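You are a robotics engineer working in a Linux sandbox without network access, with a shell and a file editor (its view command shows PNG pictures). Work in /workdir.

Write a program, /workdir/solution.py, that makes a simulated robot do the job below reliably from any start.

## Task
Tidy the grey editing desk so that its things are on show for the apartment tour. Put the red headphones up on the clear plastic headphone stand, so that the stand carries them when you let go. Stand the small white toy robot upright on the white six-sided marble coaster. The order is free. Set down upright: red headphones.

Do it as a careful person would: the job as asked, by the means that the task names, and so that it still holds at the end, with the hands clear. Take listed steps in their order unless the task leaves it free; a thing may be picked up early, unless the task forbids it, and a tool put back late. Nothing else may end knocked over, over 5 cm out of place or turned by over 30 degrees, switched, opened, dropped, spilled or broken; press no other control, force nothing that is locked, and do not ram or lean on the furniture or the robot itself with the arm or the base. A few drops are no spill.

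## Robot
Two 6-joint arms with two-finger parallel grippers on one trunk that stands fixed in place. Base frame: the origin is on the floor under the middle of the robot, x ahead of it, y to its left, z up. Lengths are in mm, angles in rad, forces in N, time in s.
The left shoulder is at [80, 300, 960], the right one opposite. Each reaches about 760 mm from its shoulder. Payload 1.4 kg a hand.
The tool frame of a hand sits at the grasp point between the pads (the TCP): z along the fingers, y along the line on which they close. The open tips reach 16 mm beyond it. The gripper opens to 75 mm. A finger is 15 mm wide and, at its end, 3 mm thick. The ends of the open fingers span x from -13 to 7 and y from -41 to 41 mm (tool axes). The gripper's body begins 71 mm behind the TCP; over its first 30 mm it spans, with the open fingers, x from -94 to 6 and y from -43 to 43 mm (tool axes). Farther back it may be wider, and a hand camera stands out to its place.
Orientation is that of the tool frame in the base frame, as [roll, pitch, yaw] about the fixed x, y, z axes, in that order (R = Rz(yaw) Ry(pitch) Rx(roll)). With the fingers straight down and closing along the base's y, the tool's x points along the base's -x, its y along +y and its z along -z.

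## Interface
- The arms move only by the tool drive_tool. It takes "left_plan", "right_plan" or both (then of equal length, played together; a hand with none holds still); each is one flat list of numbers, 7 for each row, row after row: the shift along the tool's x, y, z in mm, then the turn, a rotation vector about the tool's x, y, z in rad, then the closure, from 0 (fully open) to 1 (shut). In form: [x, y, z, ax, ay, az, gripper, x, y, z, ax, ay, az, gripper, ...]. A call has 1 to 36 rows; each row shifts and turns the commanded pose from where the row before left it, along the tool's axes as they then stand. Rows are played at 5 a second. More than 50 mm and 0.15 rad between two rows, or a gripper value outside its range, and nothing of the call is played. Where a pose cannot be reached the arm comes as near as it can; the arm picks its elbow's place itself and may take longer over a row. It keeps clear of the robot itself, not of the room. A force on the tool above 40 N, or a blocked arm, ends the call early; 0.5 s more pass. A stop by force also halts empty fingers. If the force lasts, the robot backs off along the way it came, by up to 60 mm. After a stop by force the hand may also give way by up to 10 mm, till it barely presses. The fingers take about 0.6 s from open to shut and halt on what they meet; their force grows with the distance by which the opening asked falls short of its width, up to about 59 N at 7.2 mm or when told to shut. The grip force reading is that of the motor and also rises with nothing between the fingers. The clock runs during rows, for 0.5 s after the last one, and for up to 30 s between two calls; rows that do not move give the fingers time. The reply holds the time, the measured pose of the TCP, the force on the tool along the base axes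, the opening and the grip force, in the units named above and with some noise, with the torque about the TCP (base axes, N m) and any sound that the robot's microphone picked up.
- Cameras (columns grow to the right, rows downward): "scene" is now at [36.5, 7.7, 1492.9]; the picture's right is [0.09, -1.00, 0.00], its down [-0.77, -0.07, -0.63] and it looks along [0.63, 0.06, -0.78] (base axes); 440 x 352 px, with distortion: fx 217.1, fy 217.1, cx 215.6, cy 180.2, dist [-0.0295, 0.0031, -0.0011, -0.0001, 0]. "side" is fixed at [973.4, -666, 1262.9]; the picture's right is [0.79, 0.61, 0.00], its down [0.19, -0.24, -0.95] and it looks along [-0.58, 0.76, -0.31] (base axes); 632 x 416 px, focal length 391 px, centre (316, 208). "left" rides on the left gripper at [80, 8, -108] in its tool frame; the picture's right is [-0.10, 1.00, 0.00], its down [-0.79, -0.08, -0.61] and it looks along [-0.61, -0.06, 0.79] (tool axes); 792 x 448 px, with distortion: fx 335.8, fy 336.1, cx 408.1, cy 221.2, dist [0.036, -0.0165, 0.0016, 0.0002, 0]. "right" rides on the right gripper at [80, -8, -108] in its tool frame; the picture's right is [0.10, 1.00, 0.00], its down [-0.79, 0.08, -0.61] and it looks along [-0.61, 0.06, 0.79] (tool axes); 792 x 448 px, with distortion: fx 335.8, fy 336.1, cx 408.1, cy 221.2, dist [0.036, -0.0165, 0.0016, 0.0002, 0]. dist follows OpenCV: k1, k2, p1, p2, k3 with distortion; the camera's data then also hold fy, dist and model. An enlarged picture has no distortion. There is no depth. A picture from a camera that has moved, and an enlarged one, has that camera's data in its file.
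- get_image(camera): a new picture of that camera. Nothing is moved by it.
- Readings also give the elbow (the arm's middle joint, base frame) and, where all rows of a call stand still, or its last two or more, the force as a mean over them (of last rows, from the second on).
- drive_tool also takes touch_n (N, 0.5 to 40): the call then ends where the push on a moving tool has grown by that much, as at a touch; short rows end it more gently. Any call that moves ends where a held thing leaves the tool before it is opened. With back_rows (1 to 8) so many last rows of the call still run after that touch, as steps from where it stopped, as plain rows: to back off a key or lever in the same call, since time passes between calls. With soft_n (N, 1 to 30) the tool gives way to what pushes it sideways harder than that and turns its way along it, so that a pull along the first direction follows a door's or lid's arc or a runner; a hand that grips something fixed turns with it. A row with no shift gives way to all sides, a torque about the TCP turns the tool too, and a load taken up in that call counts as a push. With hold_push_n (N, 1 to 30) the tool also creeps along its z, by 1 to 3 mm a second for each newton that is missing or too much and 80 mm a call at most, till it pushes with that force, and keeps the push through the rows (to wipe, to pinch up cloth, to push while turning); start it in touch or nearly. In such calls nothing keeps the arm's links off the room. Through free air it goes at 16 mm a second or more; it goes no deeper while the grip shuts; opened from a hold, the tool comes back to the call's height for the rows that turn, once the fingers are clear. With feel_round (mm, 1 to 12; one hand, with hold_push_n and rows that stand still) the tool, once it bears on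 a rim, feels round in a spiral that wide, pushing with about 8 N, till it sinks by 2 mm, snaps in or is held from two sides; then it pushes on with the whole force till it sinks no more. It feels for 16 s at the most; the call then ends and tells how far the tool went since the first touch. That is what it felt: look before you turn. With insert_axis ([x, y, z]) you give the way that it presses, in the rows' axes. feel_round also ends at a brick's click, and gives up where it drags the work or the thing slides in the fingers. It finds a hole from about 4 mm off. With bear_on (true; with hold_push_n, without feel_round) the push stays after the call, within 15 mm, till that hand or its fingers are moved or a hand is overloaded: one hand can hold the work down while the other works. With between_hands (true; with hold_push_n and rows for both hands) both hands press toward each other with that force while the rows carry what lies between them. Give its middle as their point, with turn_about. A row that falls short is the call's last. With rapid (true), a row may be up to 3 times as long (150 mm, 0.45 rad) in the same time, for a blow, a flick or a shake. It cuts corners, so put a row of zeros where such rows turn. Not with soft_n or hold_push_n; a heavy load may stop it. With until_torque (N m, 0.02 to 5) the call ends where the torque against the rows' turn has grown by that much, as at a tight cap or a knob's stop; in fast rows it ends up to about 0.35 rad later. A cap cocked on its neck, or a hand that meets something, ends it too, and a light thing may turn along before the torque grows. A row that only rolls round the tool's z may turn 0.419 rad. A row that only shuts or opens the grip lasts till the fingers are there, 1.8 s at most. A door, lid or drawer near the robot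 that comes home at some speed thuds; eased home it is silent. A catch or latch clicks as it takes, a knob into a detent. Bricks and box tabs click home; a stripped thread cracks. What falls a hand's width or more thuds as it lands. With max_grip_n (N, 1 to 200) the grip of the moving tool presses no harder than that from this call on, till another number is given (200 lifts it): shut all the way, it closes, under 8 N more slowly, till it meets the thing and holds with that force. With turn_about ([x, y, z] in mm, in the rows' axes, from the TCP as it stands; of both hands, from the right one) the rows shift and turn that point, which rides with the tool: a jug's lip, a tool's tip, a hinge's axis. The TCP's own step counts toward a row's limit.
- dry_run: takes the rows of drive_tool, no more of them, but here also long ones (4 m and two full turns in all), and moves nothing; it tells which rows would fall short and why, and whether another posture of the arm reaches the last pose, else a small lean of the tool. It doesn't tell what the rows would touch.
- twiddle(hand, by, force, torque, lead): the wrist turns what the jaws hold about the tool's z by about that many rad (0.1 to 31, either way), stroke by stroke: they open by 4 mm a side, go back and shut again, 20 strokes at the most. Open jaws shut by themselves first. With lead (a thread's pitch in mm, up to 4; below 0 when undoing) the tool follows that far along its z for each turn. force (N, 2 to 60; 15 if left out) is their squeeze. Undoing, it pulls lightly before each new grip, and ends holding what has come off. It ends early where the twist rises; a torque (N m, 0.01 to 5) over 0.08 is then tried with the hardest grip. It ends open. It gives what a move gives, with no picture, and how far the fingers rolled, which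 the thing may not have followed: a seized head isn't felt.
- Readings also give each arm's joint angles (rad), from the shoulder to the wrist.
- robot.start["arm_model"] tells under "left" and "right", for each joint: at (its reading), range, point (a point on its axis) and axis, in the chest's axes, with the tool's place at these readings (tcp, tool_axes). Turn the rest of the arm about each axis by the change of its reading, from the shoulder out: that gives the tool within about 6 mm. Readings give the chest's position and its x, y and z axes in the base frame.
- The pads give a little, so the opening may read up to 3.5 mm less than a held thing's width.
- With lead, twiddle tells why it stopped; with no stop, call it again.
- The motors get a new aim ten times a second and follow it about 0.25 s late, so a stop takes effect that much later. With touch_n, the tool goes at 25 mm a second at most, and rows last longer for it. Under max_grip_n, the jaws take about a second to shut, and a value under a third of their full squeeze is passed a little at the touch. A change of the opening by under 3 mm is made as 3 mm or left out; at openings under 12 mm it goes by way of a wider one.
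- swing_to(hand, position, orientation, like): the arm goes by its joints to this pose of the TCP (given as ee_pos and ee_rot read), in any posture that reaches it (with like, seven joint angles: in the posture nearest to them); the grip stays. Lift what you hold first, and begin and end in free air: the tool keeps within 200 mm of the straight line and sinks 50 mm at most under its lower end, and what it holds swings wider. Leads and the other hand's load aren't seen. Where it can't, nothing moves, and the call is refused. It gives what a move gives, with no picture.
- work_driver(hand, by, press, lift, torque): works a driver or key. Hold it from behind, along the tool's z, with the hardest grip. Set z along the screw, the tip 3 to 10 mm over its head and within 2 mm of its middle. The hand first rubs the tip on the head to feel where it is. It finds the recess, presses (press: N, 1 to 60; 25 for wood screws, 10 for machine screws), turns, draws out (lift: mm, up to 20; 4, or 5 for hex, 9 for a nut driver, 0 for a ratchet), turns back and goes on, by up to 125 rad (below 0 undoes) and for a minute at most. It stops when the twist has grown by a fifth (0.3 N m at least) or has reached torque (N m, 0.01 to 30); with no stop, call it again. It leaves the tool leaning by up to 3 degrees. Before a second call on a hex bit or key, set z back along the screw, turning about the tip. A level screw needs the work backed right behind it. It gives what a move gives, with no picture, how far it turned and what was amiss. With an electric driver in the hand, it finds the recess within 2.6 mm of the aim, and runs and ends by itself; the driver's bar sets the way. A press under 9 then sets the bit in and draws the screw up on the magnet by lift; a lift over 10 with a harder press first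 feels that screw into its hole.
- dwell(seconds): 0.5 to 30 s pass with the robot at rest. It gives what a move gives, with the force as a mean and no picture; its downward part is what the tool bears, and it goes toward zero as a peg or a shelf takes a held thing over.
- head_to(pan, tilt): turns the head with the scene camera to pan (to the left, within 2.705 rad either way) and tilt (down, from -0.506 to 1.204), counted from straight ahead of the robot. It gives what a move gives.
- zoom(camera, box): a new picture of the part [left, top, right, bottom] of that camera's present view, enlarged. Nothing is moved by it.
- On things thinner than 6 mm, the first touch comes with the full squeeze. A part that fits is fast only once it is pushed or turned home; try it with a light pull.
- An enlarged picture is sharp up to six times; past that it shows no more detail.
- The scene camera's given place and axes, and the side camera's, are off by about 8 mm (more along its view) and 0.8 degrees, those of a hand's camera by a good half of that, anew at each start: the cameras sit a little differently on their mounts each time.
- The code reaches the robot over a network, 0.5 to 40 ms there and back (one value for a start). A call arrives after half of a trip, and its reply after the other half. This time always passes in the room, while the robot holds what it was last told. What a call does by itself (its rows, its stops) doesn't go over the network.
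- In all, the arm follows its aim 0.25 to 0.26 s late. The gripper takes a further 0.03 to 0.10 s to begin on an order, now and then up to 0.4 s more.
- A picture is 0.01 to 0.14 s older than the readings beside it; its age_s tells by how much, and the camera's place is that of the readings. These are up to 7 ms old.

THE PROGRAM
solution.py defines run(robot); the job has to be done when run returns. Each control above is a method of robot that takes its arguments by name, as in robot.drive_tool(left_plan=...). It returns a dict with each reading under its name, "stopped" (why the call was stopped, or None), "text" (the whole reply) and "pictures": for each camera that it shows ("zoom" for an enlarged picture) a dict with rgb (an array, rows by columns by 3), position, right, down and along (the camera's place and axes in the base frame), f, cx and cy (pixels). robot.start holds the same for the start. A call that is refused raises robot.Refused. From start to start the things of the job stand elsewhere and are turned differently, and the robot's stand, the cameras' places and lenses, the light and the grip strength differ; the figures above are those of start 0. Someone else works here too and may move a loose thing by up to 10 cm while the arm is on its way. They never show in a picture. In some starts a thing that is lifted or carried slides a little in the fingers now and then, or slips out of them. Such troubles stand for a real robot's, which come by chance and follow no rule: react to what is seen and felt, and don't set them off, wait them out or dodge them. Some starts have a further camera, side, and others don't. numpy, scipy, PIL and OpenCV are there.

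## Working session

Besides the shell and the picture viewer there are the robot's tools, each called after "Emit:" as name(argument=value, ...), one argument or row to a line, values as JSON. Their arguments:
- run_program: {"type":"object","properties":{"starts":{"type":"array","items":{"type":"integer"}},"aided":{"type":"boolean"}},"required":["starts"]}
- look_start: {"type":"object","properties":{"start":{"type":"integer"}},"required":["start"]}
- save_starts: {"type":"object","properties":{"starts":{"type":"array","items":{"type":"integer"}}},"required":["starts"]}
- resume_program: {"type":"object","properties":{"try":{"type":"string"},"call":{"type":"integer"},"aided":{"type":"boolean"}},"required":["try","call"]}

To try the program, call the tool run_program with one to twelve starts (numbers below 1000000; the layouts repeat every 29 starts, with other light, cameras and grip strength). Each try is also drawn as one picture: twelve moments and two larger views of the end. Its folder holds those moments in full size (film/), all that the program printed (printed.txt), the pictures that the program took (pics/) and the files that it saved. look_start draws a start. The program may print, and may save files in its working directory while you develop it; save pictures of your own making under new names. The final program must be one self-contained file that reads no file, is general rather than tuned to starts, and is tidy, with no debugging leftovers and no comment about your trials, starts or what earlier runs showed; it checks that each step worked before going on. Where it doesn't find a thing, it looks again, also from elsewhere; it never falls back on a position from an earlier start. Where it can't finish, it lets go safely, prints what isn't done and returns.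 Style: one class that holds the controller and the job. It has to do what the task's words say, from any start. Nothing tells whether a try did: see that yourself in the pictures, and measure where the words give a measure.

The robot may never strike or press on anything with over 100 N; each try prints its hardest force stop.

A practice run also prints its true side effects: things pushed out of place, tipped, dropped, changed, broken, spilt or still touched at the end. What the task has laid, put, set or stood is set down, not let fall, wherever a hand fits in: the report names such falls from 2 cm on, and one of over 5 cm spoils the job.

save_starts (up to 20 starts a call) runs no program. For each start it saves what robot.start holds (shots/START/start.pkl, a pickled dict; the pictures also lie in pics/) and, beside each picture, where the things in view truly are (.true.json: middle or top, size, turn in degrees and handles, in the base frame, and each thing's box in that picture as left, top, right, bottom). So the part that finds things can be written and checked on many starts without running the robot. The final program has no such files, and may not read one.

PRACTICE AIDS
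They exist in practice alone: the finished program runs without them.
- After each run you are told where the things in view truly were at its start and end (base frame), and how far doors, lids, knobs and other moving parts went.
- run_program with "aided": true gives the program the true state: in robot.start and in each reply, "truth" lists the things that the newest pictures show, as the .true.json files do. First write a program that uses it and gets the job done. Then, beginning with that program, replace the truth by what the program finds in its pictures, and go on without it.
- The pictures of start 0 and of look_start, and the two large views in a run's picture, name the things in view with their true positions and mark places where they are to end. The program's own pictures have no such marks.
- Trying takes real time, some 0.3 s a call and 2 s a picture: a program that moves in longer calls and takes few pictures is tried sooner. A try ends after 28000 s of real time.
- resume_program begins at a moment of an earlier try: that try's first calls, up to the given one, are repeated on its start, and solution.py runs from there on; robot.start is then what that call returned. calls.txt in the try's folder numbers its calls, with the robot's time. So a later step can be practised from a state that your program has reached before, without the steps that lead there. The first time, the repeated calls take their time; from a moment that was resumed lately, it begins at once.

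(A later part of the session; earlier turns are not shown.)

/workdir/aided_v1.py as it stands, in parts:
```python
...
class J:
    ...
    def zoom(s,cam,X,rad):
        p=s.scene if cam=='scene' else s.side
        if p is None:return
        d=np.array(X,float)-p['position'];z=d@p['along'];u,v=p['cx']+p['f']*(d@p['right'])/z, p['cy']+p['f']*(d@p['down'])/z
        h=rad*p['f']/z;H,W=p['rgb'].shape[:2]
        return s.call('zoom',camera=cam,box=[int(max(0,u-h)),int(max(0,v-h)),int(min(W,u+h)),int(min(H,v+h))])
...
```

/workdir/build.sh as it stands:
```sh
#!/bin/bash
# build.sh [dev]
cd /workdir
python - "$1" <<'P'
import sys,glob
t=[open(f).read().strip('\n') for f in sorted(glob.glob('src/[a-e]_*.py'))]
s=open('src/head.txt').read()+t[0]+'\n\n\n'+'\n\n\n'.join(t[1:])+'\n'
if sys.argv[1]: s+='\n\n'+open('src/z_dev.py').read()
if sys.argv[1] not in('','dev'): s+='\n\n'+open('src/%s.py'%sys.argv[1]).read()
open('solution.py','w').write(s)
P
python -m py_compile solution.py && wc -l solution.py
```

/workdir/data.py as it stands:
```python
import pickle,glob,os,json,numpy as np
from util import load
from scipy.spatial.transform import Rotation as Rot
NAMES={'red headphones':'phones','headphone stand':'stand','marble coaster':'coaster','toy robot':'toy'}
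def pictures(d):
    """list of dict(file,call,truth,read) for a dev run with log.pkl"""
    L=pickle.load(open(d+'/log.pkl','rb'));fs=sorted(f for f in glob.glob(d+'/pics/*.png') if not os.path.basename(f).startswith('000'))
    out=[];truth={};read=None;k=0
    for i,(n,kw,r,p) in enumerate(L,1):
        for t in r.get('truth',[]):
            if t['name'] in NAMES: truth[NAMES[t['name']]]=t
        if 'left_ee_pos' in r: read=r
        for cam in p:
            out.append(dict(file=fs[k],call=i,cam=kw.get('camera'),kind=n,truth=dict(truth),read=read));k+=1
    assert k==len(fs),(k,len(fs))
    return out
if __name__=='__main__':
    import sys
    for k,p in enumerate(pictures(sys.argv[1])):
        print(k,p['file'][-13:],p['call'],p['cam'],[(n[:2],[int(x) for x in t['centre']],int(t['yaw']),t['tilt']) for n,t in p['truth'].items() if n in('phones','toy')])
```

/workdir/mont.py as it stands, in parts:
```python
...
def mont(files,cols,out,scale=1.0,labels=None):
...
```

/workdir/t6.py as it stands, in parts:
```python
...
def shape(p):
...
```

```bash
cd /workdir && cat src/head.txt src/e_controller.py | sed -n '431,830p'
```

```text
            tried = [turned(G @ pose(place), left, -lean, G[:3, 3]) for lean in leans]
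            poses.append(next((T for T in tried if self.reaches(hand, T)), tried[0]))
        return poses + [G]

    def takings(self, T, ways, obstacles):
        """Those ways (cost, hand, grasp, opening) by which a thing at T can be taken, best first."""
        found = []
        for cost, hand, grasp, opening in ways:
            if self.reaches(hand, T @ grasp):
                poses = self.approach(hand, T @ grasp) + [shifted(T @ grasp, 30 * Z)]
                cost += self.effort(hand, poses, [OPEN] * 4 + [opening], obstacles[hand])
                found.append((cost, hand, grasp, opening))
        return cheapest_first(way for way in found if way[0] < np.inf)

    def hangings(self, hand):
        """Ends on the stand: the headphones go in facing the head camera, and then down. Close to
        something else they go in higher, and turn or shift away from it before they go down."""
        hook = self.things["stand"][:3, 3] + HUNG * Z
        facing = heading(hook - self.scene["camera"][:3, 3]) + 90 - 15 * SIDES[hand]
        others = as_obstacles(self.placed("headphones", "stand") + [(FURNITURE[1:], self.room)])

        @functools.lru_cache(None)
        def stage(yaw, back, lift):
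            T = pose(hook, turn(Z, facing + yaw)) @ pose((0, back, lift))
            return T, clearance(surface_balls("headphones", T), others)

        for yaw in range(-36, 37, 6):
            for lift, twist, shift in itertools.product(LIFTS, (0, 12, -12, 24, -24, 36, -36), (0, 10, -10)):
                poses, rooms = zip(*(stage(yaw, back, lift) for back in (105, 50, 0)),
                                   *(stage(yaw + twist, shift, height) for height in (lift, 0)))
                cost = (yaw / 12) ** 2 + (lift - LIFTS[0]) / 30 + abs(twist) / 12 + abs(shift) / 3
                if min(rooms) > 4:
                    yield cost + 12 * max(0, 1 - min(rooms) / 20) ** 2, poses
                if min(rooms) > 20 and shift < 0:
                    break

    def standings(self, hand):
        """Ends on the coaster; those off its middle or a little aslant are for a hand that barely reaches."""
        middle = self.things["coaster"][:3, 3]
        inward = turn(Z, heading(self.arms[hand]["points"][0] - middle))
        insets = [(0, 0, 0), (8, 0, 0), (16, 0, 0), (8, 14, 0), (8, -14, 0)] @ inward.T
        for yaw, tip in itertools.product(range(0, 360, 10), (0 * X, X, -X, Y, -Y)):
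            axes = turn(Z, yaw) @ turn(tip, 5)
            for inset in insets:
                goal = pose(middle + STOOD * Z + inset, axes)
                yield np.linalg.norm(inset) / 10 + 5 * tip.any(), (shifted(goal, 40 * Z), goal)

    def ends(self, name, hand):
        """The ways to end on a thing's base, best first: each a cost and the thing's last poses."""
        return cheapest_first(self.hangings(hand) if name == "headphones" else self.standings(hand))

    def best_end(self, name, hand, grasp, opening, ends, obstacles):
        """The least cost and its poses among these ends for a thing that is held by this grasp."""
        best = np.inf, None
        for cost, poses in ends:
            if cost >= best[0]:
                break
            tools = [T @ grasp for T in (poses[-1], *poses[:-1])]
            gaps = [RELEASE_GAP[name]] + [opening] * len(poses[1:]) + [RELEASE_GAP[name]]
            cost += self.effort(hand, tools + [tools[0] @ pose(-75 * Z)], gaps, obstacles)
            if cost < best[0]:
                T, (points, weight) = poses[len(poses) // 2], WATCHED[name]
                cost += weight * self.hidden(apply(T, points), hand, T @ grasp) ** 2
            if cost < best[0] and clearance(surface_balls(name, poses[0]), obstacles) > 12:
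                best = cost, poses
        return best

    def stopovers(self, name, near, rests):
        """The ways to end in one of these rests on a free part of the desk, best first."""
        others, found = as_obstacles(self.placed(name) + [(FURNITURE[1:], self.room)]), []
        for spot in apply(self.room, span(range(130, 700, 70), ((DESK_FRONT + RISER_FRONT) / 2,), (DESK,))):
            for (number, (axes, height, _)), yaw in itertools.product(enumerate(rests), range(0, 360, 30)):
                stop = pose(spot + height * Z, turn(Z, yaw) @ axes)
                free = clearance(surface_balls(name, stop), others)
                if free > 15:
                    cost = np.linalg.norm(spot - near) / 100 + 3 * min(number, 2) + 100 / free
                    found.append((cost, (shifted(stop, 40 * Z), stop)))
        return cheapest_first(found)

    def finishing_ways(self, name, ways, ends, obstacles):
        """These ways to hold a thing, with the cost of bringing it onto its base added."""
        for cost, hand, grasp, opening in ways:
            cost += self.best_end(name, hand, grasp, opening, ends[hand], obstacles[hand])[0]
            if cost < np.inf:
                yield cost, hand, grasp, opening

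    def plan(self, name):
        """The hand, grasp and opening to take a thing with, and a stopover if one grasp won't do."""
        T, obstacles = self.things[name], {hand: self.obstacles(hand, name) for hand in SIDES}
        ends = {hand: self.ends(name, hand) for hand in SIDES}
        square, rough = ([(cost, hand, grasp, opening) for cost, grasp, opening in grasps[name] for hand in SIDES]
                         for grasps in (GRASPS, ROUGH_GRASPS))
        takings = self.takings(T, square, obstacles)
        plans = [(*way, None) for way in itertools.islice(self.finishing_ways(name, takings, ends, obstacles), 8)]
        if all(plan[0] > 12 for plan in plans):
            takings = takings[:8] + self.takings(T, rough, obstacles)[:8]
            finishers = takings and list(self.finishing_ways(name, square, ends, obstacles))
            for cost, end in self.stopovers(name, T[:3, 3], RESTS[name]) if finishers else ():
                first = self.takings(end[-1], takings, obstacles)
                if first:
                    second = self.takings(end[-1], finishers, obstacles)
                    plans.append((cost + first[0][0] + (second[0][0] if second else 100), *first[0][1:], end))
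                if sum(plan[0] < 100 for plan in plans) > 20:
                    break
        if not plans:
            raise RuntimeError(f"no hand can take the {name} to the {BASES[name]}")
        return cheapest_first(plans)[0][1:]

    # ------------------------------------------------------------ handling

    def pick(self, name, hand, grasp, opening):
        """Closes in on a thing in stages, with a look before each, and grips it."""
        self.hand, was = hand, self.things[name]
        self.meant = was @ grasp
        self.travel(hand, self.approach(hand, self.meant)[0])
        still, score = fit(SHAPES[name], was, self.close_view((name, was)), FIRM)
        unmoved = score > FAINT and np.linalg.norm((still - was)[:3, 3]) < 8
        for stage, doubt, trust, tolerance in ((1, 66, 70 if unmoved else 20, 8), (2, 15, 15, 4), (3, 12, 10, 2.5)):
            stayed = self.sight(hand, name, doubt, trust)
            self.meant = min((self.things[name] @ face @ grasp for face in FACES[name]),
                             key=lambda G: apart(G, self.meant))
            poses = self.approach(hand, self.meant)
            if not stayed and (stage == 3 or self.effort(hand, poses, [OPEN] * 4, self.obstacles(hand, name)) > 20):
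                raise RuntimeError(f"the {name} must have been moved")
            left = self.settle(hand, poses[stage], tolerance)
        if left > 7:
            raise RuntimeError(f"the hand does not get to the {name}")
        self.set_fingers(hand, 1.0, max_grip_n=SQUEEZE[name])
        if not 0.65 * opening < self.gap(hand) < opening + 10:
            raise RuntimeError(f"the fingers missed the {name}")
        self.held, self.grip = name, inverse(self.tool(hand)) @ self.things.pop(name)

    def draw_clear(self):
        """Lifts the held thing off what it is on, or takes it back from the stand."""
        hand, load = self.hand, self.load()
        if self.held == "headphones" and tilt(load) < 45 and "stand" in self.things:
            hook = self.things["stand"][:3, 3] + HUNG * Z
            if np.linalg.norm((load[:3, 3] - hook)[:2]) < 70:
                self.settle(hand, shifted(self.tool(hand), (hook[2] + LIFTS[-1] - load[2, 3]) * Z), 8, 10)
                self.glide(hand, shifted(self.tool(hand), 100 * load[:3, 1] * (1, 1, 0)), 10)
        elif self.room_at(hand, self.tool(hand), self.obstacles(hand)) < 15:
            back = -10 * self.tool(hand)[:3, 2] * (1, 1, 0)
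            self.settle(hand, shifted(self.tool(hand), 30 * Z + back), 10, 12)

    def come_down(self):
        """Brings what was taken from the riser straight out and then low over the desk, if there is room."""
        hand, load, obstacles = self.hand, self.load(), self.obstacles(self.hand)
        depth = apply(inverse(self.room), load[:3, 3])[1] - RISER_FRONT
        out = shifted(self.tool(hand), -(depth + 90) * self.room[:3, 1])
        low = shifted(out, (DESK + 32 - surface_balls(self.held, load)[:, 2].min()) * Z)
        path = path_through([self.tool(hand), out, low], self.pivot())
        free = list(itertools.takewhile(lambda T: self.room_at(hand, T, obstacles) > 12, path[1:]))
        if depth > 0 and len(free) > 0.75 * len(path):
            self.drive(hand, paced([path[0], *free], 28))

    def carry(self, ends, look):
        """Takes the held thing to where the best of some ends begins, looking on the way. Gives that end.
        If something shifts, it chooses again, with a liking for ends near the last choice."""
        hand, end = self.hand, None
        look()
        self.come_down()
        for _ in range(6):
            grasp = inverse(self.grip)
            choice = cheapest_first((cost + (apart(poses[0], end[0]) / 60 if end else 0), poses)
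                                    for cost, poses in ends())
            _, end = self.best_end(self.held, hand, grasp, self.gap(hand), choice, self.obstacles(hand))
            if end is None:
                raise RuntimeError(f"the {self.held} can't be put there with this grip")
            self.meant = end[-1] @ grasp
            path = self.route(hand, end[0] @ grasp)
            for leg in np.array_split(path[1:], len(path) // 10 + 1):
                self.drive(hand, paced([self.tool(hand), *leg], 28))
                if look() > 15:
                    break
            else:
                return end
        raise RuntimeError(f"the {self.held} or the goal kept shifting")

    def lower(self, height):
        """Lowers the held thing till it is carried, which should be at about this height. Friction may
        also halt the arm, most of all at first, so a halt higher up has to last longer to count."""
        start, heights = self.tool(self.hand), [self.load()[2, 3]]
        for _ in range(int((heights[0] - height) / 6) + 16):
            off = (start - self.tool(self.hand))[:2, 3]
            self.glide(self.hand, shifted(self.tool(self.hand), (*off / 2, -6)), 9)
            heights.append(self.load()[2, 3])
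            over = heights[-1] - height
            steps = 2 if over < 7 else 5 if heights[-1] < heights[0] - 5 else 8
            if len(heights) > steps and heights[-1 - steps] - heights[-1] < min(2 * steps, 8):
                if over > 28:
                    break
                self.drive(self.hand, [self.tool(self.hand)] * 4, relax=True)
                return
            if over < -28:
                break
        raise RuntimeError(f"the {self.held} did not come to rest at the right height")

    def let_go(self):
        hand, name = self.hand, self.held
        self.things[name], self.held = self.load(), None
        self.set_fingers(hand, 1 - RELEASE_GAP[name] / OPEN)
        self.glide(hand, shifted(self.tool(hand) @ pose(-75 * Z), 15 * (name == "toy") * Z), relax=True)
        self.closure[hand] = 0.0

    def hang(self, end):
        """Slides the slot between the cups over the stand's post and lowers the band on its plate."""
        def drift():
            return self.things["stand"][:3, 3] + HUNG * Z - (*inside[:2, 3], goal[2, 3])

        *_, inside, above, goal = end
        stages = [inside @ pose(back * Y) for back in (70, 45, 25, 12, 3)]
        for stage in (above, shifted(goal, LIFTS[0] * Z)):
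            if apart(stage, stages[-1]) > 5:
                stages.append(stage)
        for number, stage in enumerate(stages):
            for _ in range(7):
                self.glide(self.hand, shifted(stage, drift()) @ inverse(self.grip), 12)
                self.watch()
                if np.linalg.norm(drift()) > 20:
                    raise RuntimeError("the stand has moved")
                slot, crown = apply(inverse(shifted(stage, drift())) @ self.load(), [SLOT, CROWN])
                if abs(slot[0]) < (3 if 0 < number < 4 else 6) and (abs(crown - CROWN) < (8, 8, 13)).all():
                    break
            else:
                raise RuntimeError("the headphones don't line up with the stand")
        self.lower(goal[2, 3] + drift()[2])
        self.watch()
        if not self.is_on_base("headphones", self.load()):
            raise RuntimeError("the band does not lie on the stand")

    def set_down(self, end, look):
        for _ in range(4):
            self.settle(self.hand, shifted(end[-1], 18 * Z) @ inverse(self.grip), 5, 12)
            if look() < 6:
                break
        if np.linalg.norm((self.load() - end[-1])[:2, 3]) > 20:
            raise RuntimeError(f"the {self.held} did not get to the goal")
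        self.lower(end[-1][2, 3])

    def deliver(self):
        """Puts the held thing on its base, and lets go once it is seen to be there."""
        name = self.held
        self.draw_clear()
        for _ in range(2):
            if not self.is_base_seen:
                self.look_for_base()
            end = self.carry(lambda: self.ends(name, self.hand), self.watch)
            if self.is_base_seen:
                break
        if name == "headphones":
            self.hang(end)
        else:
            self.set_down(end, self.watch)
            self.watch()
            if not self.is_on_base(name, self.load()):
                raise RuntimeError("the toy does not stand on the coaster")
        self.let_go()

    def put_aside(self, stop=None):
        """Sets the held thing down on the desk: at this stopover if it can, else where it is free."""
        def ends():
            rests = RESTS[self.held] + LEANS.get(self.held, [])[:2]
            others = self.stopovers(self.held, self.load()[:3, 3], rests)
            return [(0, stop)] * bool(stop) + [(cost + 20, end) for cost, end in others]

        def look():
            grip = self.grip
            self.check_grip(self.close_view((self.held, self.load())))
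            return apart(grip, self.grip) / 2

        self.draw_clear()
        self.set_down(self.carry(ends, look), look)
        self.let_go()

    def clear_hands(self):
        """Backs the empty hands off whatever they are at and parks them, open, out of the view."""
        for hand in SIDES:
            park = self.as_seen(hand, PARKS[hand])
            if apart(self.tool(hand), park) < 45:
                continue
            if self.room is None:
                self.drive(hand, paced(path_through(
                    [self.tool(hand), shifted(self.tool(hand), 50 * Z), park], pose()), 30))
            else:
                if self.closure[hand] and self.gap(hand) > 12:
                    self.set_fingers(hand, 0.0)
                back = shifted(self.tool(hand) @ pose(-60 * Z), 15 * Z)
                here, there = (self.room_at(hand, T, self.obstacles(hand)) for T in (self.tool(hand), back))
                if (self.closure[hand] or here < 12) and there > min(here, 12):
                    self.glide(hand, back, relax=True)
                self.closure[hand] = 0.0
                self.travel(hand, park)

    # ------------------------------------------------------------ the whole job

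    def is_on_base(self, name, T):
        middle = self.things[BASES[name]][:3, 3]
        if name == "headphones":
            off = apply(T, CROWN) - (middle + HUNG * Z + CROWN)
            return tilt(T) < 20 and np.linalg.norm(off[:2]) < 22 and -15 < off[2] < 20
        off = T[:3, 3] - (middle + STOOD * Z)
        return tilt(T) < 12 and np.linalg.norm(off[:2]) < 27 and abs(off[2]) < 30

    def survey(self, name):
        """With the hands clear, finds a thing and its base, and what else may be in the way."""
        self.clear_hands()
        if self.room is None:
            self.find_room()
        for other in ("stand", "coaster", *BASES):
            try:
                self.locate(other)
            except RuntimeError:
                if other in (name, BASES[name]):
                    raise
        self.is_base_seen = True

    def see_to(self, name, attempts):
        """Works on one thing till it is seen on its base with the hands clear. Tells if it is."""
        setbacks, picked_at = [], 0
        for attempt in range(attempts + 1):
            try:
                may_go_on = self.held == name and BASES[name] in self.things and len(setbacks) <= picked_at + 1
                if self.held and (attempt == attempts or not may_go_on):
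                    self.put_aside()
                if not self.held:
                    self.survey(name)
                    if self.is_on_base(name, self.things[name]):
                        return True
                    if attempt == attempts:
                        break
                    *way, stop = self.plan(name)
                    self.pick(name, *way)
                    picked_at = len(setbacks)
                    if stop:
                        self.put_aside(stop)
                        continue
                self.deliver()
            except (RuntimeError, ValueError) as setback:
                print(f"Setback with the {name}: {setback}.")
                if str(setback) == SLIPPED:
                    continue
                setbacks.append(str(setback))
                self.mishaps.append(self.meant)
                if setbacks[-3:] == setbacks[-1:] * 3:
                    break
        return False

    def give_up(self):
        """Sets down what is still held on whatever lies under it, and gets the hands clear."""
        with contextlib.suppress(RuntimeError):
            if self.held:
                load = self.load()
                lowest = surface_balls(self.held, load)[:, 2].min()
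                self.lower(load[2, 3] - lowest + self.grounded(self.held, load[None, :3, 3])[0, 2])
        with contextlib.suppress(RuntimeError):
            if self.held:
                self.let_go()
            self.clear_hands()

    def work(self):
        for _ in range(3):
            done = {name: self.see_to(name, 10) for name in BASES}
            if all(done.values()) and all(n in self.things and self.is_on_base(n, self.things[n]) for n in BASES):
                break
        self.give_up()
        for name, base in BASES.items():
            print(f"{'Done' if done[name] else 'Not done'}: the {name} on the {base}.")


def run(robot):
    DeskTidier(robot).work()
```

```bash
cd /workdir && cat marg.py && cat mock.py | head -80 && cat ed.py && nproc
```

```text
from mock import *
for n in range(29):
    m=M(n);s='%2d'%n
    for name in BASES:
        T=m.things[name];ob={h:m.obstacles(h,name) for h in SIDES};ends={h:m.ends(name,h) for h in SIDES}
        sq=[(c,h,g,o) for c,g,o in GRASPS[name] for h in SIDES];tk=m.takings(T,sq,ob)
        pl=cheapest_first(itertools.islice(m.finishing_ways(name,tk,ends,ob),8))
        s+=' |'
        for c,h,g,o in pl[:2 if name=='headphones' else 1]:
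            ce,e=m.best_end(name,h,g,o,ends[h],ob[h])
            fr=min(min(clearance(b[:6],ob[h])+6,clearance(b[6:],ob[h])) for P in e for b in [arm_balls(m.arms[h],solve(m.arms[h],P@g,0),P@g,o)])
            s+=' %s %-3s %4.1f (end %4.1f elbow %.2f free %2d)'%(h[0],gname(name,g),c,ce,min(bends(m.arms[h],P@g)[2] for P in e),fr)
        if name=='headphones':m.things[name]=e[-1]
    print(s)
from dev import *
import sys,copy
N={'red headphones':'headphones','headphone stand':'stand','marble coaster':'coaster','toy robot':'toy'}
def layout(s):
    T={}
    for f in glob.glob(f'shots/{s}/pics/*.true.json'):
        for t in json.load(open(f))['things']:
            if t['name'] in N:T[N[t['name']]]=truthT(t)
    return T
class R:
    Refused=KeyError
    start=S0
class M(DeskTidier):
    def __init__(s,n):
        R.start=copy.copy(S0);super().__init__(R)
        s.things=layout(n);off=s.things['headphones'][:3,3]-(425,28,794)
        s.room=pose((off[0],off[1],0),turn(Z,-45));s.scene={'camera':pose((36,0,1493))}
        for h in SIDES:s.put(h,PARKS[h])
    def put(s,h,T):
        T=s.as_read(h,T);q=solve(s.arms[h],T,-.05);s.reading[h+'_ee_pos']=T[:3,3];s.reading[h+'_ee_rot']=Rotation.from_matrix(T[:3,:3]).as_euler('xyz')
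        s.reading[h+'_joint angles']=np.insert(q,2,0)
    def go(s,h,T):
        t=time.time();p=s.route(h,T);ob=s.obstacles(h)
        s.out+=' | %d/%d %.1fs'%(milestones(p)[-1],apart(p[0],p[-1]),time.time()-t)
        if s.held:s.out+=' top %d'%max((P@s.grip)[2,3] for P in p)
        s.put(h,T)
    def drive(s,h,poses,*a,**k):s.put(h,poses[-1]);s.out+=' down%d'%s.load()[2,3]
    def job(s,name):
        s.out=''
        for rnd in range(4):
            t=time.time();h,g,o,stop=s.plan(name)
            s.out+=' %s %s %s%.1fs'%(h,gname(name,g),'STOP ' if stop is not None else '',time.time()-t)
            G=s.things[name]@g;s.go(h,s.approach(h,G)[0]);s.hand,s.held,s.grip=h,name,inverse(g);s.things.pop(name)
            s.reading[h+'_finger_gap']=o
            s.put(h,shifted(G,30*Z-10*G[:3,2]*(1,1,0)));s.come_down()
            c,end=s.best_end(name,h,g,o,s.ends(name,h) if stop is None else [(0,stop)],s.obstacles(h))
            if end is None: s.out+=' NOGOAL';return
            B=s.things[BASES[name]][:3,3];goal=end[-1]
            s.out+=' cost %.1f az %d off %d tilt %d'%(c,heading((goal@g)[:3,2]),np.linalg.norm((goal[:3,3]-B)[:2]),tilt(goal))
            if len(end)>2:s.out+=' yaw %d>%d lift %d'%(heading(end[0][:3,0]),heading(goal[:3,0]),end[0][2,3]-goal[2,3]+.5)
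            s.go(h,end[0]@g);s.held=None;s.things[name]=goal;s.reading[h+'_finger_gap']=75
            s.put(h,goal@g@pose(-75*Z));s.go(h,s.as_seen(h,PARKS[h]))
            if stop is None:return
        s.out+=' !! loops'
def gname(name,g):return ([ 'g%d'%i for i,x in enumerate(GRASPS[name]) if x[1] is g]+['r%d'%i for i,x in enumerate(ROUGH_GRASPS[name]) if x[1] is g])[0]
if __name__=='__main__':
    for n in range(29):
        m=M(n)
        for name in BASES:
            try:m.job(name)
            except RuntimeError as e:m.out+=' !! %s'%e
            print(n,name[:3],m.out)
class Ed:
    def __init__(s,p='/workdir/src/e_controller.py'):s.p=p;s.s=open(p).read()
    def rep(s,a,b):
        assert s.s.count(a)==1,(s.s.count(a),a)
        s.s=s.s.replace(a,b)
    def fn(s,name,text):
        import re
        m=re.search(r'^( *)def %s\(.*?(?=^\1def |^\1# ---|^def |^class |\Z)'%name,s.s,re.S|re.M);assert m,name
        tail=m.group(0)[len(m.group(0).rstrip('\n')):]
        s.s=s.s[:m.start()]+(text.strip('\n')+tail if text.strip() else '')+s.s[m.end():]
    def save(s):open(s.p,'w').write(s.s)
2
```

```bash
cd /workdir && cat src/d_arm.py && cat src/b_shapes.py
```

```text
# ---------------------------------------------------------------- the arms
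SIDES = {"left": 1, "right": -1}
JOINTS = [0, 1, 3, 4, 5, 6]
OPEN = 75.0
STRAIGHT = 0.17    # the least bend of the elbow (rad)
TRUNK = [part(span((-150, 160), (-400, 400), (0, 990)), "plain")]


def as_arm(model, chest, side):
    axes = np.array(model["axis"], float)[JOINTS] @ chest[:3, :3].T
    axes /= np.linalg.norm(axes, axis=1)[:, None]
    points = apply(chest, model["point"])[JOINTS]
    tool = chest @ pose(model["tcp"], Rotation.from_matrix(np.array(model["tool_axes"]).T).as_matrix())
    wrist = points[4] + axes[4] * (axes[4] @ (points[5] - points[4]))
    arm = {"at": np.array(model["at"])[JOINTS], "range": np.array(model["range"])[JOINTS].T,
           "points": points, "axes": axes, "tool": tool, "side": side,
           "wrist": apply(inverse(tool), wrist),
           "shoulder": (np.hypot(*(points[1] - points[0])[:2]), points[1, 2] - points[0, 2]),
           "links": np.linalg.norm(np.diff([*points[1:4], wrist], axis=0), axis=1)}
    arm["bends"] = bends(arm, tool)
    arm["senses"] = np.sign(bends(arm, forward(arm, arm["at"] + 0.1)[0]) - arm["bends"])
    return arm


def forward(arm, q):
    """The tool's pose at these joint angles, and each joint's point and axis."""
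    R, t, points, axes = np.eye(3), np.zeros(3), [], []
    for point, axis, angle in zip(arm["points"], arm["axes"], q - arm["at"]):
        points.append(R @ point + t)
        axes.append(R @ axis)
        R = R @ cv2.Rodrigues(axis * angle)[0]
        t = points[-1] - R @ point
    return pose(t, R) @ arm["tool"], np.array(points), np.array(axes)


def bends(arm, T):
    """The arm's swing, its three pitches, and the hand's sway and roll for a tool pose."""
    x, y, z = T[:3, :3] @ arm["wrist"] + T[:3, 3] - arm["points"][0]
    swing = math.atan2(y, x)
    c, s = math.cos(swing), math.sin(swing)
    across = c * T[1, :3] - s * T[0, :3]
    pitch = math.atan2(-T[2, 2], c * T[0, 2] + s * T[1, 2])
    upper, fore, short = arm["links"]
    out = math.hypot(x, y) - arm["shoulder"][0] - short * math.cos(pitch)
    up = z - arm["shoulder"][1] + short * math.sin(pitch)
    fold = (out ** 2 + up ** 2 - upper ** 2 - fore ** 2) / (2 * upper * fore)
    fold = min(max(fold, -1), math.cos(STRAIGHT))
    elbow = math.acos(fold)
    shoulder = -math.atan2(up, out) - math.atan2(fore * math.sin(elbow), upper + fore * fold)
    return np.array([swing, shoulder, elbow, math.remainder(pitch - shoulder - elbow, math.tau),
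                     math.atan2(across[2], math.hypot(*across[:2])), math.atan2(across[0], across[1])])


def solve(arm, T, spare):
    """The joint angles for a tool pose, with so much to spare (rad) at each limit, or None."""
    bent = bends(arm, T)
    if bent[2] < STRAIGHT + 0.01 + 1.4 * spare or abs(bent[4]) > 1.3 - spare:
        return None
    q = arm["at"] + arm["senses"] * (bent - arm["bends"])
    return q if (q > arm["range"][0] + spare).all() and (q < arm["range"][1] - spare).all() else None


def within_reach(arm, T):
    """This tool pose, or else one near it that the joints allow."""
    if solve(arm, T, 0.02) is not None:
        return T
    q = arm["at"] + arm["senses"] * (bends(arm, T) - arm["bends"])
    return forward(arm, q.clip(arm["range"][0] + 0.02, arm["range"][1] - 0.02))[0]


def strain(arm, T, q):
    """A cost that grows as the arm stretches out and as its joints near their limits."""
    _, _, elbow, _, sway, _ = bends(arm, T)
    spare = np.minimum(q - arm["range"][0], arm["range"][1] - q)
    return (np.maximum(0, 1 - spare / 0.45) ** 2).sum() * 3 + 12 * max(0, 0.75 - elbow) ** 2 + sway ** 2


def hand_balls(T, gap, side):
    """Balls (x, y, z, radius) that cover a hand at T; the six at the fingers' ends come first."""
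    finger = [(0, 2, 8, 2), (-7, 4, -10, 11), (-14, 8, -28, 19), (-6, 11, -52, 16),
              (-40, 11, -52, 18), (-75, 11, -54, 17), (-85, 18, -48, 8), (1, 18, -48, 8)]
    balls = [(x, s * (y + gap / 2), z, r) for x, y, z, r in finger for s in (1, -1)]
    balls += [(x, y, -78, 22) for x in (-13, -44, -75) for y in (-24, 24)]
    balls += [(-43, 0, -110, 33), (-43, 0, -150, 34)]
    balls += [(x, 8 * side, -108, r) for x, r in ((5, 8), (25, 8), (45, 8), (80, 18))]
    balls = np.array(balls, float)
    return np.c_[apply(T, balls[:, :3]), balls[:, 3]]


def forearm(arm, q, T):
    """The wrist, the way to its motor, the bend before it and the elbow, for a hand that is seen at T."""
    tool, points, axes = forward(arm, q)
    points = points + (T - tool)[:3, 3]
    return points[4], arm["side"] * axes[4], points[3], points[2]


def arm_balls(arm, q, T, gap):
    """Balls that cover the hand at T, and then the forearm."""
    wrist, motor, bend, elbow = forearm(arm, q, T)
    links = [(wrist, 38), (wrist + 25 * motor, 38), ((wrist + bend) / 2, 42)]
    links += [(bend + k / 6 * (elbow - bend), 45) for k in range(7)]
    return np.r_[hand_balls(T, gap, arm["side"]), [(*p, r) for p, r in links]]


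def gripper_shape(gap):
    """Convex parts that cover the fingers, their slides and the gripper's body in a picture."""
    slides = [(block((-42, side * (gap / 2 + 12), -54), (98, 24, 24)),) for side in (1, -1)]
    return fingers_shape(gap) + slides + [(block((-44, 0, -72), (100, 86, 30)),)]


def arm_shape(arm, q, T, gap):
    """Convex parts, in the base frame, that cover the hand at T and the forearm in a picture."""
    wrist, motor, bend, elbow = forearm(arm, q, T)
    parts = [p[0] for p in gripper_shape(gap)] + [
        drum((-43, 0, -80), (-43, 0, -175), 31 * X, 31 * Y), block((30, 8 * arm["side"], -108), (90, 10, 10)),
        block((80, 8 * arm["side"], -108), (30, 24, 30), 8)]
    parts = [apply(T, p) for p in parts]
    for a, b, size in ((wrist, wrist + 22 * motor, 72), (wrist, bend, 76), (bend, elbow, 86)):
        parts.append(np.r_[block(a, [size] * 3, size / 2.5), block(b, [size] * 3, size / 2.5)])
    return [(p,) for p in parts]


def as_obstacles(placed):
    """The face planes of all parts of these (shape, pose) pairs, and where each part's begin."""
    planes = [p[1] @ inverse(T) for shape, T in placed for p in shape]
    return np.concatenate(planes).astype(np.float32), np.cumsum([0] + [len(p) for p in planes[:-1]])


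def clearance(balls, obstacles):
    planes, starts = obstacles
    heights = balls[:, :3].astype(np.float32) @ planes[:, :3].T + planes[:, 3]
    return float((np.maximum.reduceat(heights, starts, axis=1).min(1) - balls[:, 3]).min())


def surface_balls(name, T):
    """Points spread over a thing at this pose, as balls without a radius."""
    return np.c_[apply(T, SURFACES[name]), np.zeros(len(SURFACES[name]))]


def surface(shape):
    """Points about a finger's width apart on the faces of a shape."""
    points = []
    for corners, planes, *_ in shape:
        middles = np.r_[corners, ((corners[:, None] + corners) / 2).reshape(-1, 3)]
        points.append(middles[(middles @ planes[:, :3].T + planes[:, 3]).max(1) > -0.5])
    points = np.concatenate(points)
    return points[np.unique(np.floor(points / 12), axis=0, return_index=True)[1]]


def hidden_share(eye, points, balls):
    """The share of these points that the balls hide from an eye."""
    rays, centres = points - eye, balls[:, :3] - eye
    along = rays @ centres.T / np.linalg.norm(rays, axis=1)[:, None]
    return ((centres ** 2).sum(1) - along ** 2 < balls[:, 3] ** 2).any(1).mean()


SURFACES = {name: surface(SHAPES[name]) for name in ("headphones", "toy")}


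def headphones_grasps():
    """Ways to take the band by its edges: (cost, tool pose on the thing, opening it leaves).
    Fingers that slant toward the band's top leave room for the cups to droop."""
    itself = as_obstacles([(SHAPES["headphones"], pose())])
    for side, (place, angle, cost), pitch, roll in itertools.product(
            (-1, 1), (((85, 0, 48), 72, 0), ((69, 0, 75), 48, 2)), (0, 15, -15, 30, -30, 45, -45), (0, 180)):
        axes = turn(Y, side * (angle - 90)) @ pointing(-90, pitch) @ turn(Z, roll)
        grasp = pose(np.multiply(place, (side, 1, 1)), axes)
        if clearance(hand_balls(grasp, OPEN, 0)[6:], itself) > 10:
            yield cost + abs(pitch + 15) / 8 + roll / 90, grasp, 30


def rough_headphones_grasps():
    """Ways to take fallen headphones by the rim of a cup, which only do to bring them into the open."""
    for side, (pitch, roll) in itertools.product((-1, 1), ((0, 0), (0, 180), (-15, 0), (-30, 0), (-40, 0))):
        axes = turn(Y, side * 18) @ pointing(-90, pitch) @ turn(Z, roll)
        yield 5 - pitch / 15, pose((side * 46, 0, -58) - 24 * axes[:, 2], axes), 42


def toy_grasps():
    """Ways to take the toy squarely by its head."""
    for azimuth, width, extra in ((90, 53, 0), (270, 53, 0.5), (0, 41, 1.5), (180, 41, 1.5)):
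        for pitch, roll in itertools.product((25, 20, 15, 30, 40, 50, 65, 0), (0, 180)):
            axes = pointing(azimuth, pitch) @ turn(Z, roll)
            yield extra + abs(pitch - 25) / 12 + roll / 90, pose(27 * Z - 4 * axes[:, 2], axes), width


def rough_toy_grasps():
    """Ways to take a fallen toy, by its head or legs and askew, that only do to bring it into the open."""
    itself, points = as_obstacles([(SHAPES["toy"], pose())]), SURFACES["toy"]
    for azimuth, skew, pitch, roll, (height, cost) in itertools.product(
            (0, 30, 90, 150, 180, 210, 270, 330), (0, 15, -15, 30, -30, 45, -45), range(-60, 76, 15), (0, 180),
            ((27, 5), (-35, 7))):
        axes = turn(Z, azimuth) @ turn(X, skew) @ pointing(0, pitch) @ turn(Z, roll)
        grasp = pose(height * Z - 4 * axes[:, 2], axes)
        balls = hand_balls(grasp, OPEN, 0)
        x, y, z = apply(inverse(grasp), points).T
        taken = y[(abs(x) < 10) & (abs(z) < 16)]
        if abs(taken).max() < 33 and clearance(balls[:6], itself) > 0 and clearance(balls[6:], itself) > 3:
            yield cost + (skew / 20) ** 2 + (azimuth % 90 > 0), grasp, np.ptp(taken)


GRASPS = {"headphones": list(headphones_grasps()), "toy": list(toy_grasps())}
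ROUGH_GRASPS = {"headphones": list(rough_headphones_grasps()), "toy": list(rough_toy_grasps())}
def span(xs, ys, zs):
    return np.array([(x, y, z) for x in xs for y in ys for z in zs], float)


def mirrored(parts):
    return [part(points * (side, 1, 1), *rest) for side in (1, -1) for points, *rest in parts]


def headphones_shape():
    """Upright about their middle: x from cup to cup, z up to the top of the band."""
    band = np.array([(0, 100.6, 14.9), (29.9, 99.7, 15), (45.2, 95.6, 15), (63.4, 81.4, 14.9),
                     (79.2, 62.9, 14.9), (88.2, 41.1, 14.7), (91.7, 15.3, 15), (92.7, -3.7, 12.6),
                     (89.8, -31.9, 6.3)])
    spine = band[:, :1] * X + band[:, 1:2] * Z
    outward = np.cross(np.r_[[X], np.gradient(spine, axis=0)[1:]], Y)
    outward *= band[:, 2:] / np.linalg.norm(outward, axis=1)[:, None]
    sections = [ring(c, a, 6.3 * Y, 12) for c, a in zip(spine, outward)]
    parts = [(np.r_[a, b], "band", "band") for a, b in zip(sections, sections[1:])]
    cup = pose((43.4, 0, -57), turn(Y, 17.9))
    for look, rings in (
            ("shell", [(0, 42.6, 51.9), (12, 42, 51.4), (19.7, 34.5, 43.6), (22.8, 30.4, 34.7)]),
            ("cushion", [(0, 42.6, 51.9), (-7.1, 43.9, 53.5), (-16.1, 40.3, 49.6)]),
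            ("recess", [(-16.1, 24, 29.3), (-16.4, 24, 29.3)])):
        points = np.concatenate([ring(x * X, a * Y, b * Z, 20) for x, a, b in rings])
        parts.append((apply(cup, points), look))
    parts += [(block((87.1, y, -12.6), (7.3, 1, 31.1)), "bright") for y in (10.9, -10.9)]
    return mirrored(parts)


def toy_shape():
    """Upright about its middle, facing along -y."""
    return [part(block((0, 0, 27.4), (54.8, 41.9, 42.8), 12), "white"),
            part(block((0, 0, -9.6), (34.6, 26.6, 35.7), 5.9), "white"),
            part(block((0, -13.6, -9.4), (19.4, 0.3, 15.1)), "slate")] + mirrored([
                (block((11, -1.4, -38), (15.9, 31.3, 19.8), 2.6), "white"),
                (drum((11, -22.6, 29), (11, -22.9, 29), 6.3 * X, 6.3 * Z), "slate"),
                (drum((20, 0, 27.3), (30.2, 0, 27.3), 6.6 * Y, 6.6 * Z), "slate"),
                (drum((14, 1.2, 6.7), (27.1, -4.3, -19.3), (0, 3.9, -0.8), (3.6, 0.4, 1.7), 12), "slate")])


def fingers_shape(gap):
    stations = [(16, -5.2, 6.2, 3.1), (-3.7, -21, 6, 6.1), (-19.1, -30.1, 6.5, 10.7),
                (-54.8, -53.6, 7.6, 24.3)]
    sections = [span((x0, x1), (gap / 2, gap / 2 + thick), (z,)) for z, x0, x1, thick in stations]
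    return [part(np.r_[a, b] * (1, side, 1), "plain", side)
            for side in (1, -1) for a, b in zip(sections, sections[1:])]


def upright_slab(a, b, low, high, back):
    return [(*(np.add(end, k * np.array(back))), z) for end in (a, b) for k in (0, 1) for z in (low, high)]


SHAPES = {
    "headphones": headphones_shape(),
    "toy": toy_shape(),
    "stand": [part(block((0, 0, -118), (124, 80, 4.1)), "clear"),
              part(block((0, 0, 115.6), (59, 43.4, 5.8)), "clear"),
              part(block((0, 0, 0), (17.3, 9.3, 230)), "clear")],
    "coaster": [part(drum(5 * Z, 5.5 * Z, 58 * X, 58 * Y, 6), "bright")],
}
# How each thing can rest: its axes, its middle's height, and the turns (degrees) worth trying.
RESTS = {
    "headphones": [(turn(X, 101), 35, range(0, 360, 6))],
    "toy": [(np.eye(3), 48, range(0, 360, 15))]
    + [(turn(X, a), 19, range(0, 360, 10)) for a in (-86, 86)]
    + [(turn(X, 90) @ turn(Z, a), 28, range(0, 360, 12)) for a in (60, 90, 120, -60, -90, -120)],
    "stand": [(np.eye(3), 120, range(0, 180, 10))],
    "coaster": [(np.eye(3), 5.5, range(0, 60, 10))],
}
LEANS = {"headphones": [(turn(X, a), height, range(0, 360, 10))
                        for a, height in ((85, 47), (65, 69), (45, 88), (20, 108))]}
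# The furniture in its own frame: x along the desk, y toward its back, z up from the floor.
DESK, RISER, FOOT = 760, 860, 869
DESK_FRONT, DESK_END, RISER_FRONT, RISER_END = 183, 745, 480, 652
FOOT_MIDDLE, FOOT_RADIUS = (388, 664), 94
PILLAR = 755, -285
FURNITURE = [
    part(span((-720, 754), (DESK_FRONT, 760), (735, DESK)), "plain"),
    part(span((-640, RISER_END), (RISER_FRONT, 753), (850, RISER)), "plain", "riser"),
    part(span((315, RISER_END), (RISER_FRONT, 753), (DESK, 850)), "plain", "riser"),
    part(upright_slab((124, 737), (628.5, 538), 928, 1249.5, (2.4, 6.3)), "black"),
    part(drum((*FOOT_MIDDLE, RISER), (*FOOT_MIDDLE, FOOT - 1), FOOT_RADIUS * X, FOOT_RADIUS * Y, 24), "black"),
    part(span((810, 1121), (222, 591), (758, 778)), "plain"),
]
FARTHER_FURNITURE = [
    part(upright_slab((-400, 545), (105, 735), 922, 1250, (-7, 20)), "black"),
    part(drum((*FOOT_MIDDLE, RISER), (*FOOT_MIDDLE, 1020), 30 * X, 30 * Y, 8), "black"),
    part(span((530, 630), (595, 670), (RISER, 876)), "black"),
    part(drum((*PILLAR, 0), (*PILLAR, 2000), 296 * X, 296 * Y, 32), "white"),
]
```

```bash
cd /workdir && export OMP_NUM_THREADS=1 OPENBLAS_NUM_THREADS=1 && ./build.sh && diff solution.py solution_030_clean.txt && echo same && cat dev.py | head -30 && time python marg.py
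```

```text
1440 solution.py
same
import numpy as np,cv2,glob,pickle,json,time,os
for _f in sorted(glob.glob('/workdir/src/[a-e]_*.py')): exec(compile(open(_f).read(),_f,'exec'))
from util import load
from data import pictures
from mont import mont
np.set_printoptions(precision=1,suppress=True,linewidth=200)
def V(f):
    p=load(f);v=as_view(p);v['file']=f
    v['bgr']=np.clip(np.exp(np.dstack([v['image'][...,0]-(v['image'][...,1]+v['image'][...,2])/3+k for k in (v['image'][...,2],0,v['image'][...,1])]))-25,0,255).astype(np.uint8)
    return v
def truthT(t,sign=1): return pose(t['centre'],turn(Z,t['yaw'])@turn(X,sign*t['tilt']))
COL=[(255,255,255),(0,255,0),(0,255,0),(0,255,255),(0,255,0),(255,0,255),(0,0,255),(0,128,255),(255,255,0),(255,0,0)]
def draw(v,items,s=2,crop=True,size=None,count=400,gamma=0.8,text=None):
    im=cv2.resize((255*(v['bgr']/255.)**gamma).astype(np.uint8),None,fx=s,fy=s,interpolation=cv2.INTER_CUBIC);allp=[]
    im[cv2.resize(v['open'],None,fx=s,fy=s,interpolation=cv2.INTER_NEAREST)==0,0]=160
    for shape,T in items:
        pl,n,r=outline(shape,T,v,count);px=(project(v,T,pl)+.5)*s-.5;allp.append(px)
        for q,k in zip(px,r):
            if np.abs(q).max()<1e4:cv2.circle(im,tuple(int(round(x*8)) for x in q),7,COL[k],-1,cv2.LINE_AA,3)
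    if crop and allp and len(np.concatenate(allp)):
        q=np.concatenate(allp);c=(q.min(0)+q.max(0))/2;h=(q.max(0)-q.min(0)).max()/2+15*s
        a=np.maximum(c-h,0).astype(int);b=np.maximum(c+h,a+10).astype(int);cr=im[a[1]:b[1],a[0]:b[0]]
        if cr.size:im=cr
    if size:k=size/max(im.shape[:2]);im=cv2.resize(im,None,fx=k,fy=k,interpolation=cv2.INTER_AREA if k<1 else cv2.INTER_CUBIC)
    if text:cv2.putText(im,text,(3,14),0,0.45,(0,0,0),3);cv2.putText(im,text,(3,14),0,0.45,(0,255,255),1)
    return im
def dT(A,B):
    d=difference(A,B);d[3:]=np.degrees(d[3:]);return d
S0=pickle.load(open('/workdir/shots/0/start.pkl','rb'))
arms={h:as_arm(S0['arm_model'][h],pose(S0['chest position']),s) for h,s in(('left',1),('right',-1))}
 0 | r g0   4.4 (end  1.7 elbow 1.82 free 12) r g1  10.9 (end  6.0 elbow 1.66 free 10) | l g4   4.5 (end  3.2 elbow 0.60 free 19)
 1 | r g0   4.0 (end  0.8 elbow 1.70 free 16) l g12 20.5 (end 14.9 elbow 0.30 free 17) | l g0   0.6 (end  0.5 elbow 1.16 free 42)
 2 | r g3   2.4 (end  2.1 elbow 1.21 free 14) r g10  5.2 (end  1.5 elbow 1.21 free 12) | l g0   0.7 (end  0.6 elbow 0.74 free 31)
 3 | r g3   1.3 (end  0.9 elbow 0.89 free 16) r g0   4.5 (end  1.0 elbow 0.88 free 17) | l g4   3.2 (end  1.9 elbow 0.46 free 19)
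 4 | r g0   4.3 (end  1.0 elbow 1.66 free 17) | l g0   0.4 (end  0.3 elbow 0.78 free 42)
 5 | r g3   1.3 (end  0.9 elbow 0.90 free 27) r g10  4.9 (end  1.3 elbow 0.83 free 14) | l g2   0.9 (end  0.4 elbow 0.75 free 30)
 6 | r g0   7.4 (end  4.6 elbow 1.40 free 17) r g10  8.7 (end  5.1 elbow 1.44 free 11) | l g0   0.3 (end  0.2 elbow 0.71 free 35)
 7 | r g3   2.8 (end  2.5 elbow 1.23 free 18) r g0   4.9 (end  2.2 elbow 1.18 free 16) | l g0   0.5 (end  0.4 elbow 1.04 free 42)
 8 | r g0   4.7 (end  2.0 elbow 1.77 free 18) r g1   7.7 (end  2.8 elbow 1.60 free 11) | l g0   0.4 (end  0.3 elbow 0.97 free 42)
 9 | r g3   5.0 (end  4.6 elbow 1.19 free 22) r g10  6.4 (end  2.8 elbow 1.44 free  8) | l g0   0.5 (end  0.4 elbow 0.95 free 42)
10 | r g3   3.3 (end  3.0 elbow 1.16 free 24) r g0   6.7 (end  4.0 elbow 1.13 free 15) | l g0   0.5 (end  0.4 elbow 1.18 free 42)
11 | r g3   2.7 (end  2.4 elbow 1.21 free 12) r g0   4.9 (end  1.7 elbow 1.25 free 12) | l g0   0.5 (end  0.4 elbow 0.76 free 42)
12 | r g3   2.2 (end  1.9 elbow 1.09 free 29) r g0   4.2 (end  1.5 elbow 1.11 free 19) | l g0   0.5 (end  0.4 elbow 1.02 free 42)
13 | r g0   4.0 (end  1.2 elbow 1.46 free 15) r g10  5.7 (end  2.1 elbow 1.48 free 10) | l g0   0.4 (end  0.3 elbow 0.79 free 42)
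14 | r g0   6.0 (end  3.2 elbow 1.85 free 17) r g1   8.6 (end  3.7 elbow 1.68 free 11) | l g2   3.7 (end  3.2 elbow 0.54 free 17)
15 | r g3   4.4 (end  4.0 elbow 1.20 free 13) r g0   5.4 (end  2.2 elbow 1.24 free 16) | l g0   0.6 (end  0.5 elbow 0.58 free 42)
16 | r g3   3.1 (end  2.8 elbow 1.00 free 23) r g0   4.8 (end  2.1 elbow 0.97 free 21) | l g0   0.4 (end  0.3 elbow 0.96 free 31)
17 | r g3   2.4 (end  2.0 elbow 1.13 free 10) r g0   5.1 (end  1.7 elbow 1.14 free 11) | l g0   0.8 (end  0.7 elbow 0.59 free 42)
18 | r g0   5.7 (end  2.9 elbow 1.43 free 18) r g10  6.7 (end  3.1 elbow 1.48 free  9) | l g0   0.5 (end  0.4 elbow 1.02 free 42)
19 | r g3   2.3 (end  2.0 elbow 1.11 free 20) r g10  6.0 (end  2.3 elbow 1.18 free  8) | l g4  12.7 (end 11.4 elbow 0.37 free  8)
20 | r g3   1.2 (end  0.8 elbow 0.86 free 17) r g0   5.1 (end  1.6 elbow 0.79 free 14) | l g4   4.2 (end  2.9 elbow 0.51 free 19)
21 | r g10  5.5 (end  1.9 elbow 1.45 free 12) r g0   6.3 (end  2.9 elbow 1.43 free  9) | l g0   0.4 (end  0.3 elbow 0.82 free 42)
22 | r g3   3.0 (end  2.7 elbow 1.22 free 16) r g0   5.6 (end  1.3 elbow 1.18 free 14) | l g4   2.6 (end  1.3 elbow 0.52 free 19)
23 | r g0   5.8 (end  2.5 elbow 1.34 free 17) r g10  6.3 (end  2.7 elbow 1.43 free 11) | l g0   0.6 (end  0.5 elbow 0.76 free 27)
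24 | r g3   3.5 (end  3.2 elbow 1.19 free 25) r g10  6.0 (end  2.3 elbow 1.35 free 10) | l g0   0.4 (end  0.3 elbow 0.70 free 37)
25 | r g3   2.1 (end  1.8 elbow 0.61 free 20) r g10  7.5 (end  3.8 elbow 0.79 free 11) | l g0   0.6 (end  0.4 elbow 0.63 free 42)
26 | r g0   3.6 (end  0.9 elbow 1.70 free 15) r g1   7.6 (end  2.7 elbow 1.51 free 11) | l g0   0.4 (end  0.3 elbow 0.74 free 42)
27 | r g3  14.3 (end 14.0 elbow 0.53 free 10) r g12 18.0 (end 12.6 elbow 0.47 free  7) | l g0   0.4 (end  0.3 elbow 0.86 free 42)
28 | r g3   3.2 (end  2.9 elbow 0.75 free 20) r g0   8.0 (end  5.2 elbow 0.69 free 12) | l g0   0.4 (end  0.3 elbow 0.73 free 42)
real	0m13.976s
user	0m13.839s
sys	0m0.083s
```

```bash
cd /workdir && cat mont.py && cat summ2.py && ls runs | tail -30 && ls runs/031* | head -30
```

```text
import sys,cv2,numpy as np
def mont(files,cols,out,scale=1.0,labels=None):
    ims=[cv2.imread(f) if isinstance(f,str) else f for f in files]
    ims=[cv2.resize(i,None,fx=scale,fy=scale,interpolation=cv2.INTER_CUBIC if scale>1 else cv2.INTER_AREA) for i in ims]
    h=max(i.shape[0] for i in ims);w=max(i.shape[1] for i in ims)
    rows=(len(ims)+cols-1)//cols
    M=np.zeros((rows*h,cols*w,3),np.uint8)
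    for k,i in enumerate(ims):
        r,c=divmod(k,cols);M[r*h:r*h+i.shape[0],c*w:c*w+i.shape[1]]=i
        if labels: cv2.putText(M,str(labels[k]),(c*w+4,r*h+16),cv2.FONT_HERSHEY_SIMPLEX,0.55,(0,255,255),2)
    cv2.imwrite(out,M)
if __name__=='__main__':
    mont(sys.argv[4:],int(sys.argv[2]),sys.argv[1],float(sys.argv[3]),[f.split('/')[-1][:-4] for f in sys.argv[4:]])
import sys,glob,re,collections
for d in sorted(glob.glob('runs/%s_start*'%sys.argv[1])):
    t=open(d+'/printed.txt').read();c=collections.Counter(l[:90] for l in t.split('\n') if l.startswith(('Setback','Not done')))
    s=''
    try:
        D=open(d+'/dev.txt').read().split('\n')
        big=[(l.split()[0],l.split()[-1]) for l in D if re.match(r'^ *\d+ +-> [\d.]+$',l) and float(l.split()[-1])>9]
        s=str(big)+str([l.split('->')[1].split(' stop')[0] for l in D if re.search(r'-> (left|right) g',l)])
    except FileNotFoundError:pass
    print(d[5:],s,dict(c))
029_start410
029_start411
029_start412
030_start413
030_start414
030_start415
030_start416
030_start417
030_start418
030_start419
030_start420
030_start421
030_start422
030_start423
030_start424
031_start133742
031_start20488
031_start408913
031_start425
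031_start426
031_start427
031_start428
031_start429
031_start61007
031_start650321
031_start7351
031_start987001
032_start133742
032_start425
032_start429
runs/031_start133742:
calls.txt
film
film.png
pics
printed.txt
solution.py

runs/031_start20488:
calls.txt
film
film.png
pics
printed.txt
solution.py

runs/031_start408913:
calls.txt
film
film.png
pics
printed.txt
solution.py

runs/031_start425:
calls.txt
film
film.png
pics
printed.txt
```

```bash
cd /workdir && ls runs/031_start425/film && cat > endv.py <<'E'
import sys,glob,cv2
from mont import mont
ims=[];lab=[]
for d in sorted(glob.glob('runs/%s_start*'%sys.argv[1])):
    z=sorted(glob.glob(d+'/pics/*zoom.png'))[-2:]
    for f in z:
        i=cv2.imread(f);k=230/max(i.shape[:2]);ims.append(cv2.resize(i,None,fx=k,fy=k,interpolation=cv2.INTER_AREA));lab.append(d.split('start')[1])
mont(ims,6,'v/end.png',1.0,lab)
E
python endv.py 031
```

```text
00_0s.png
01_18s.png
02_40s.png
03_57s.png
04_82s.png
05_107s.png
06_143s.png
07_183s.png
08_237s.png
09_277s.png
10_348s.png
11_434s.png
```

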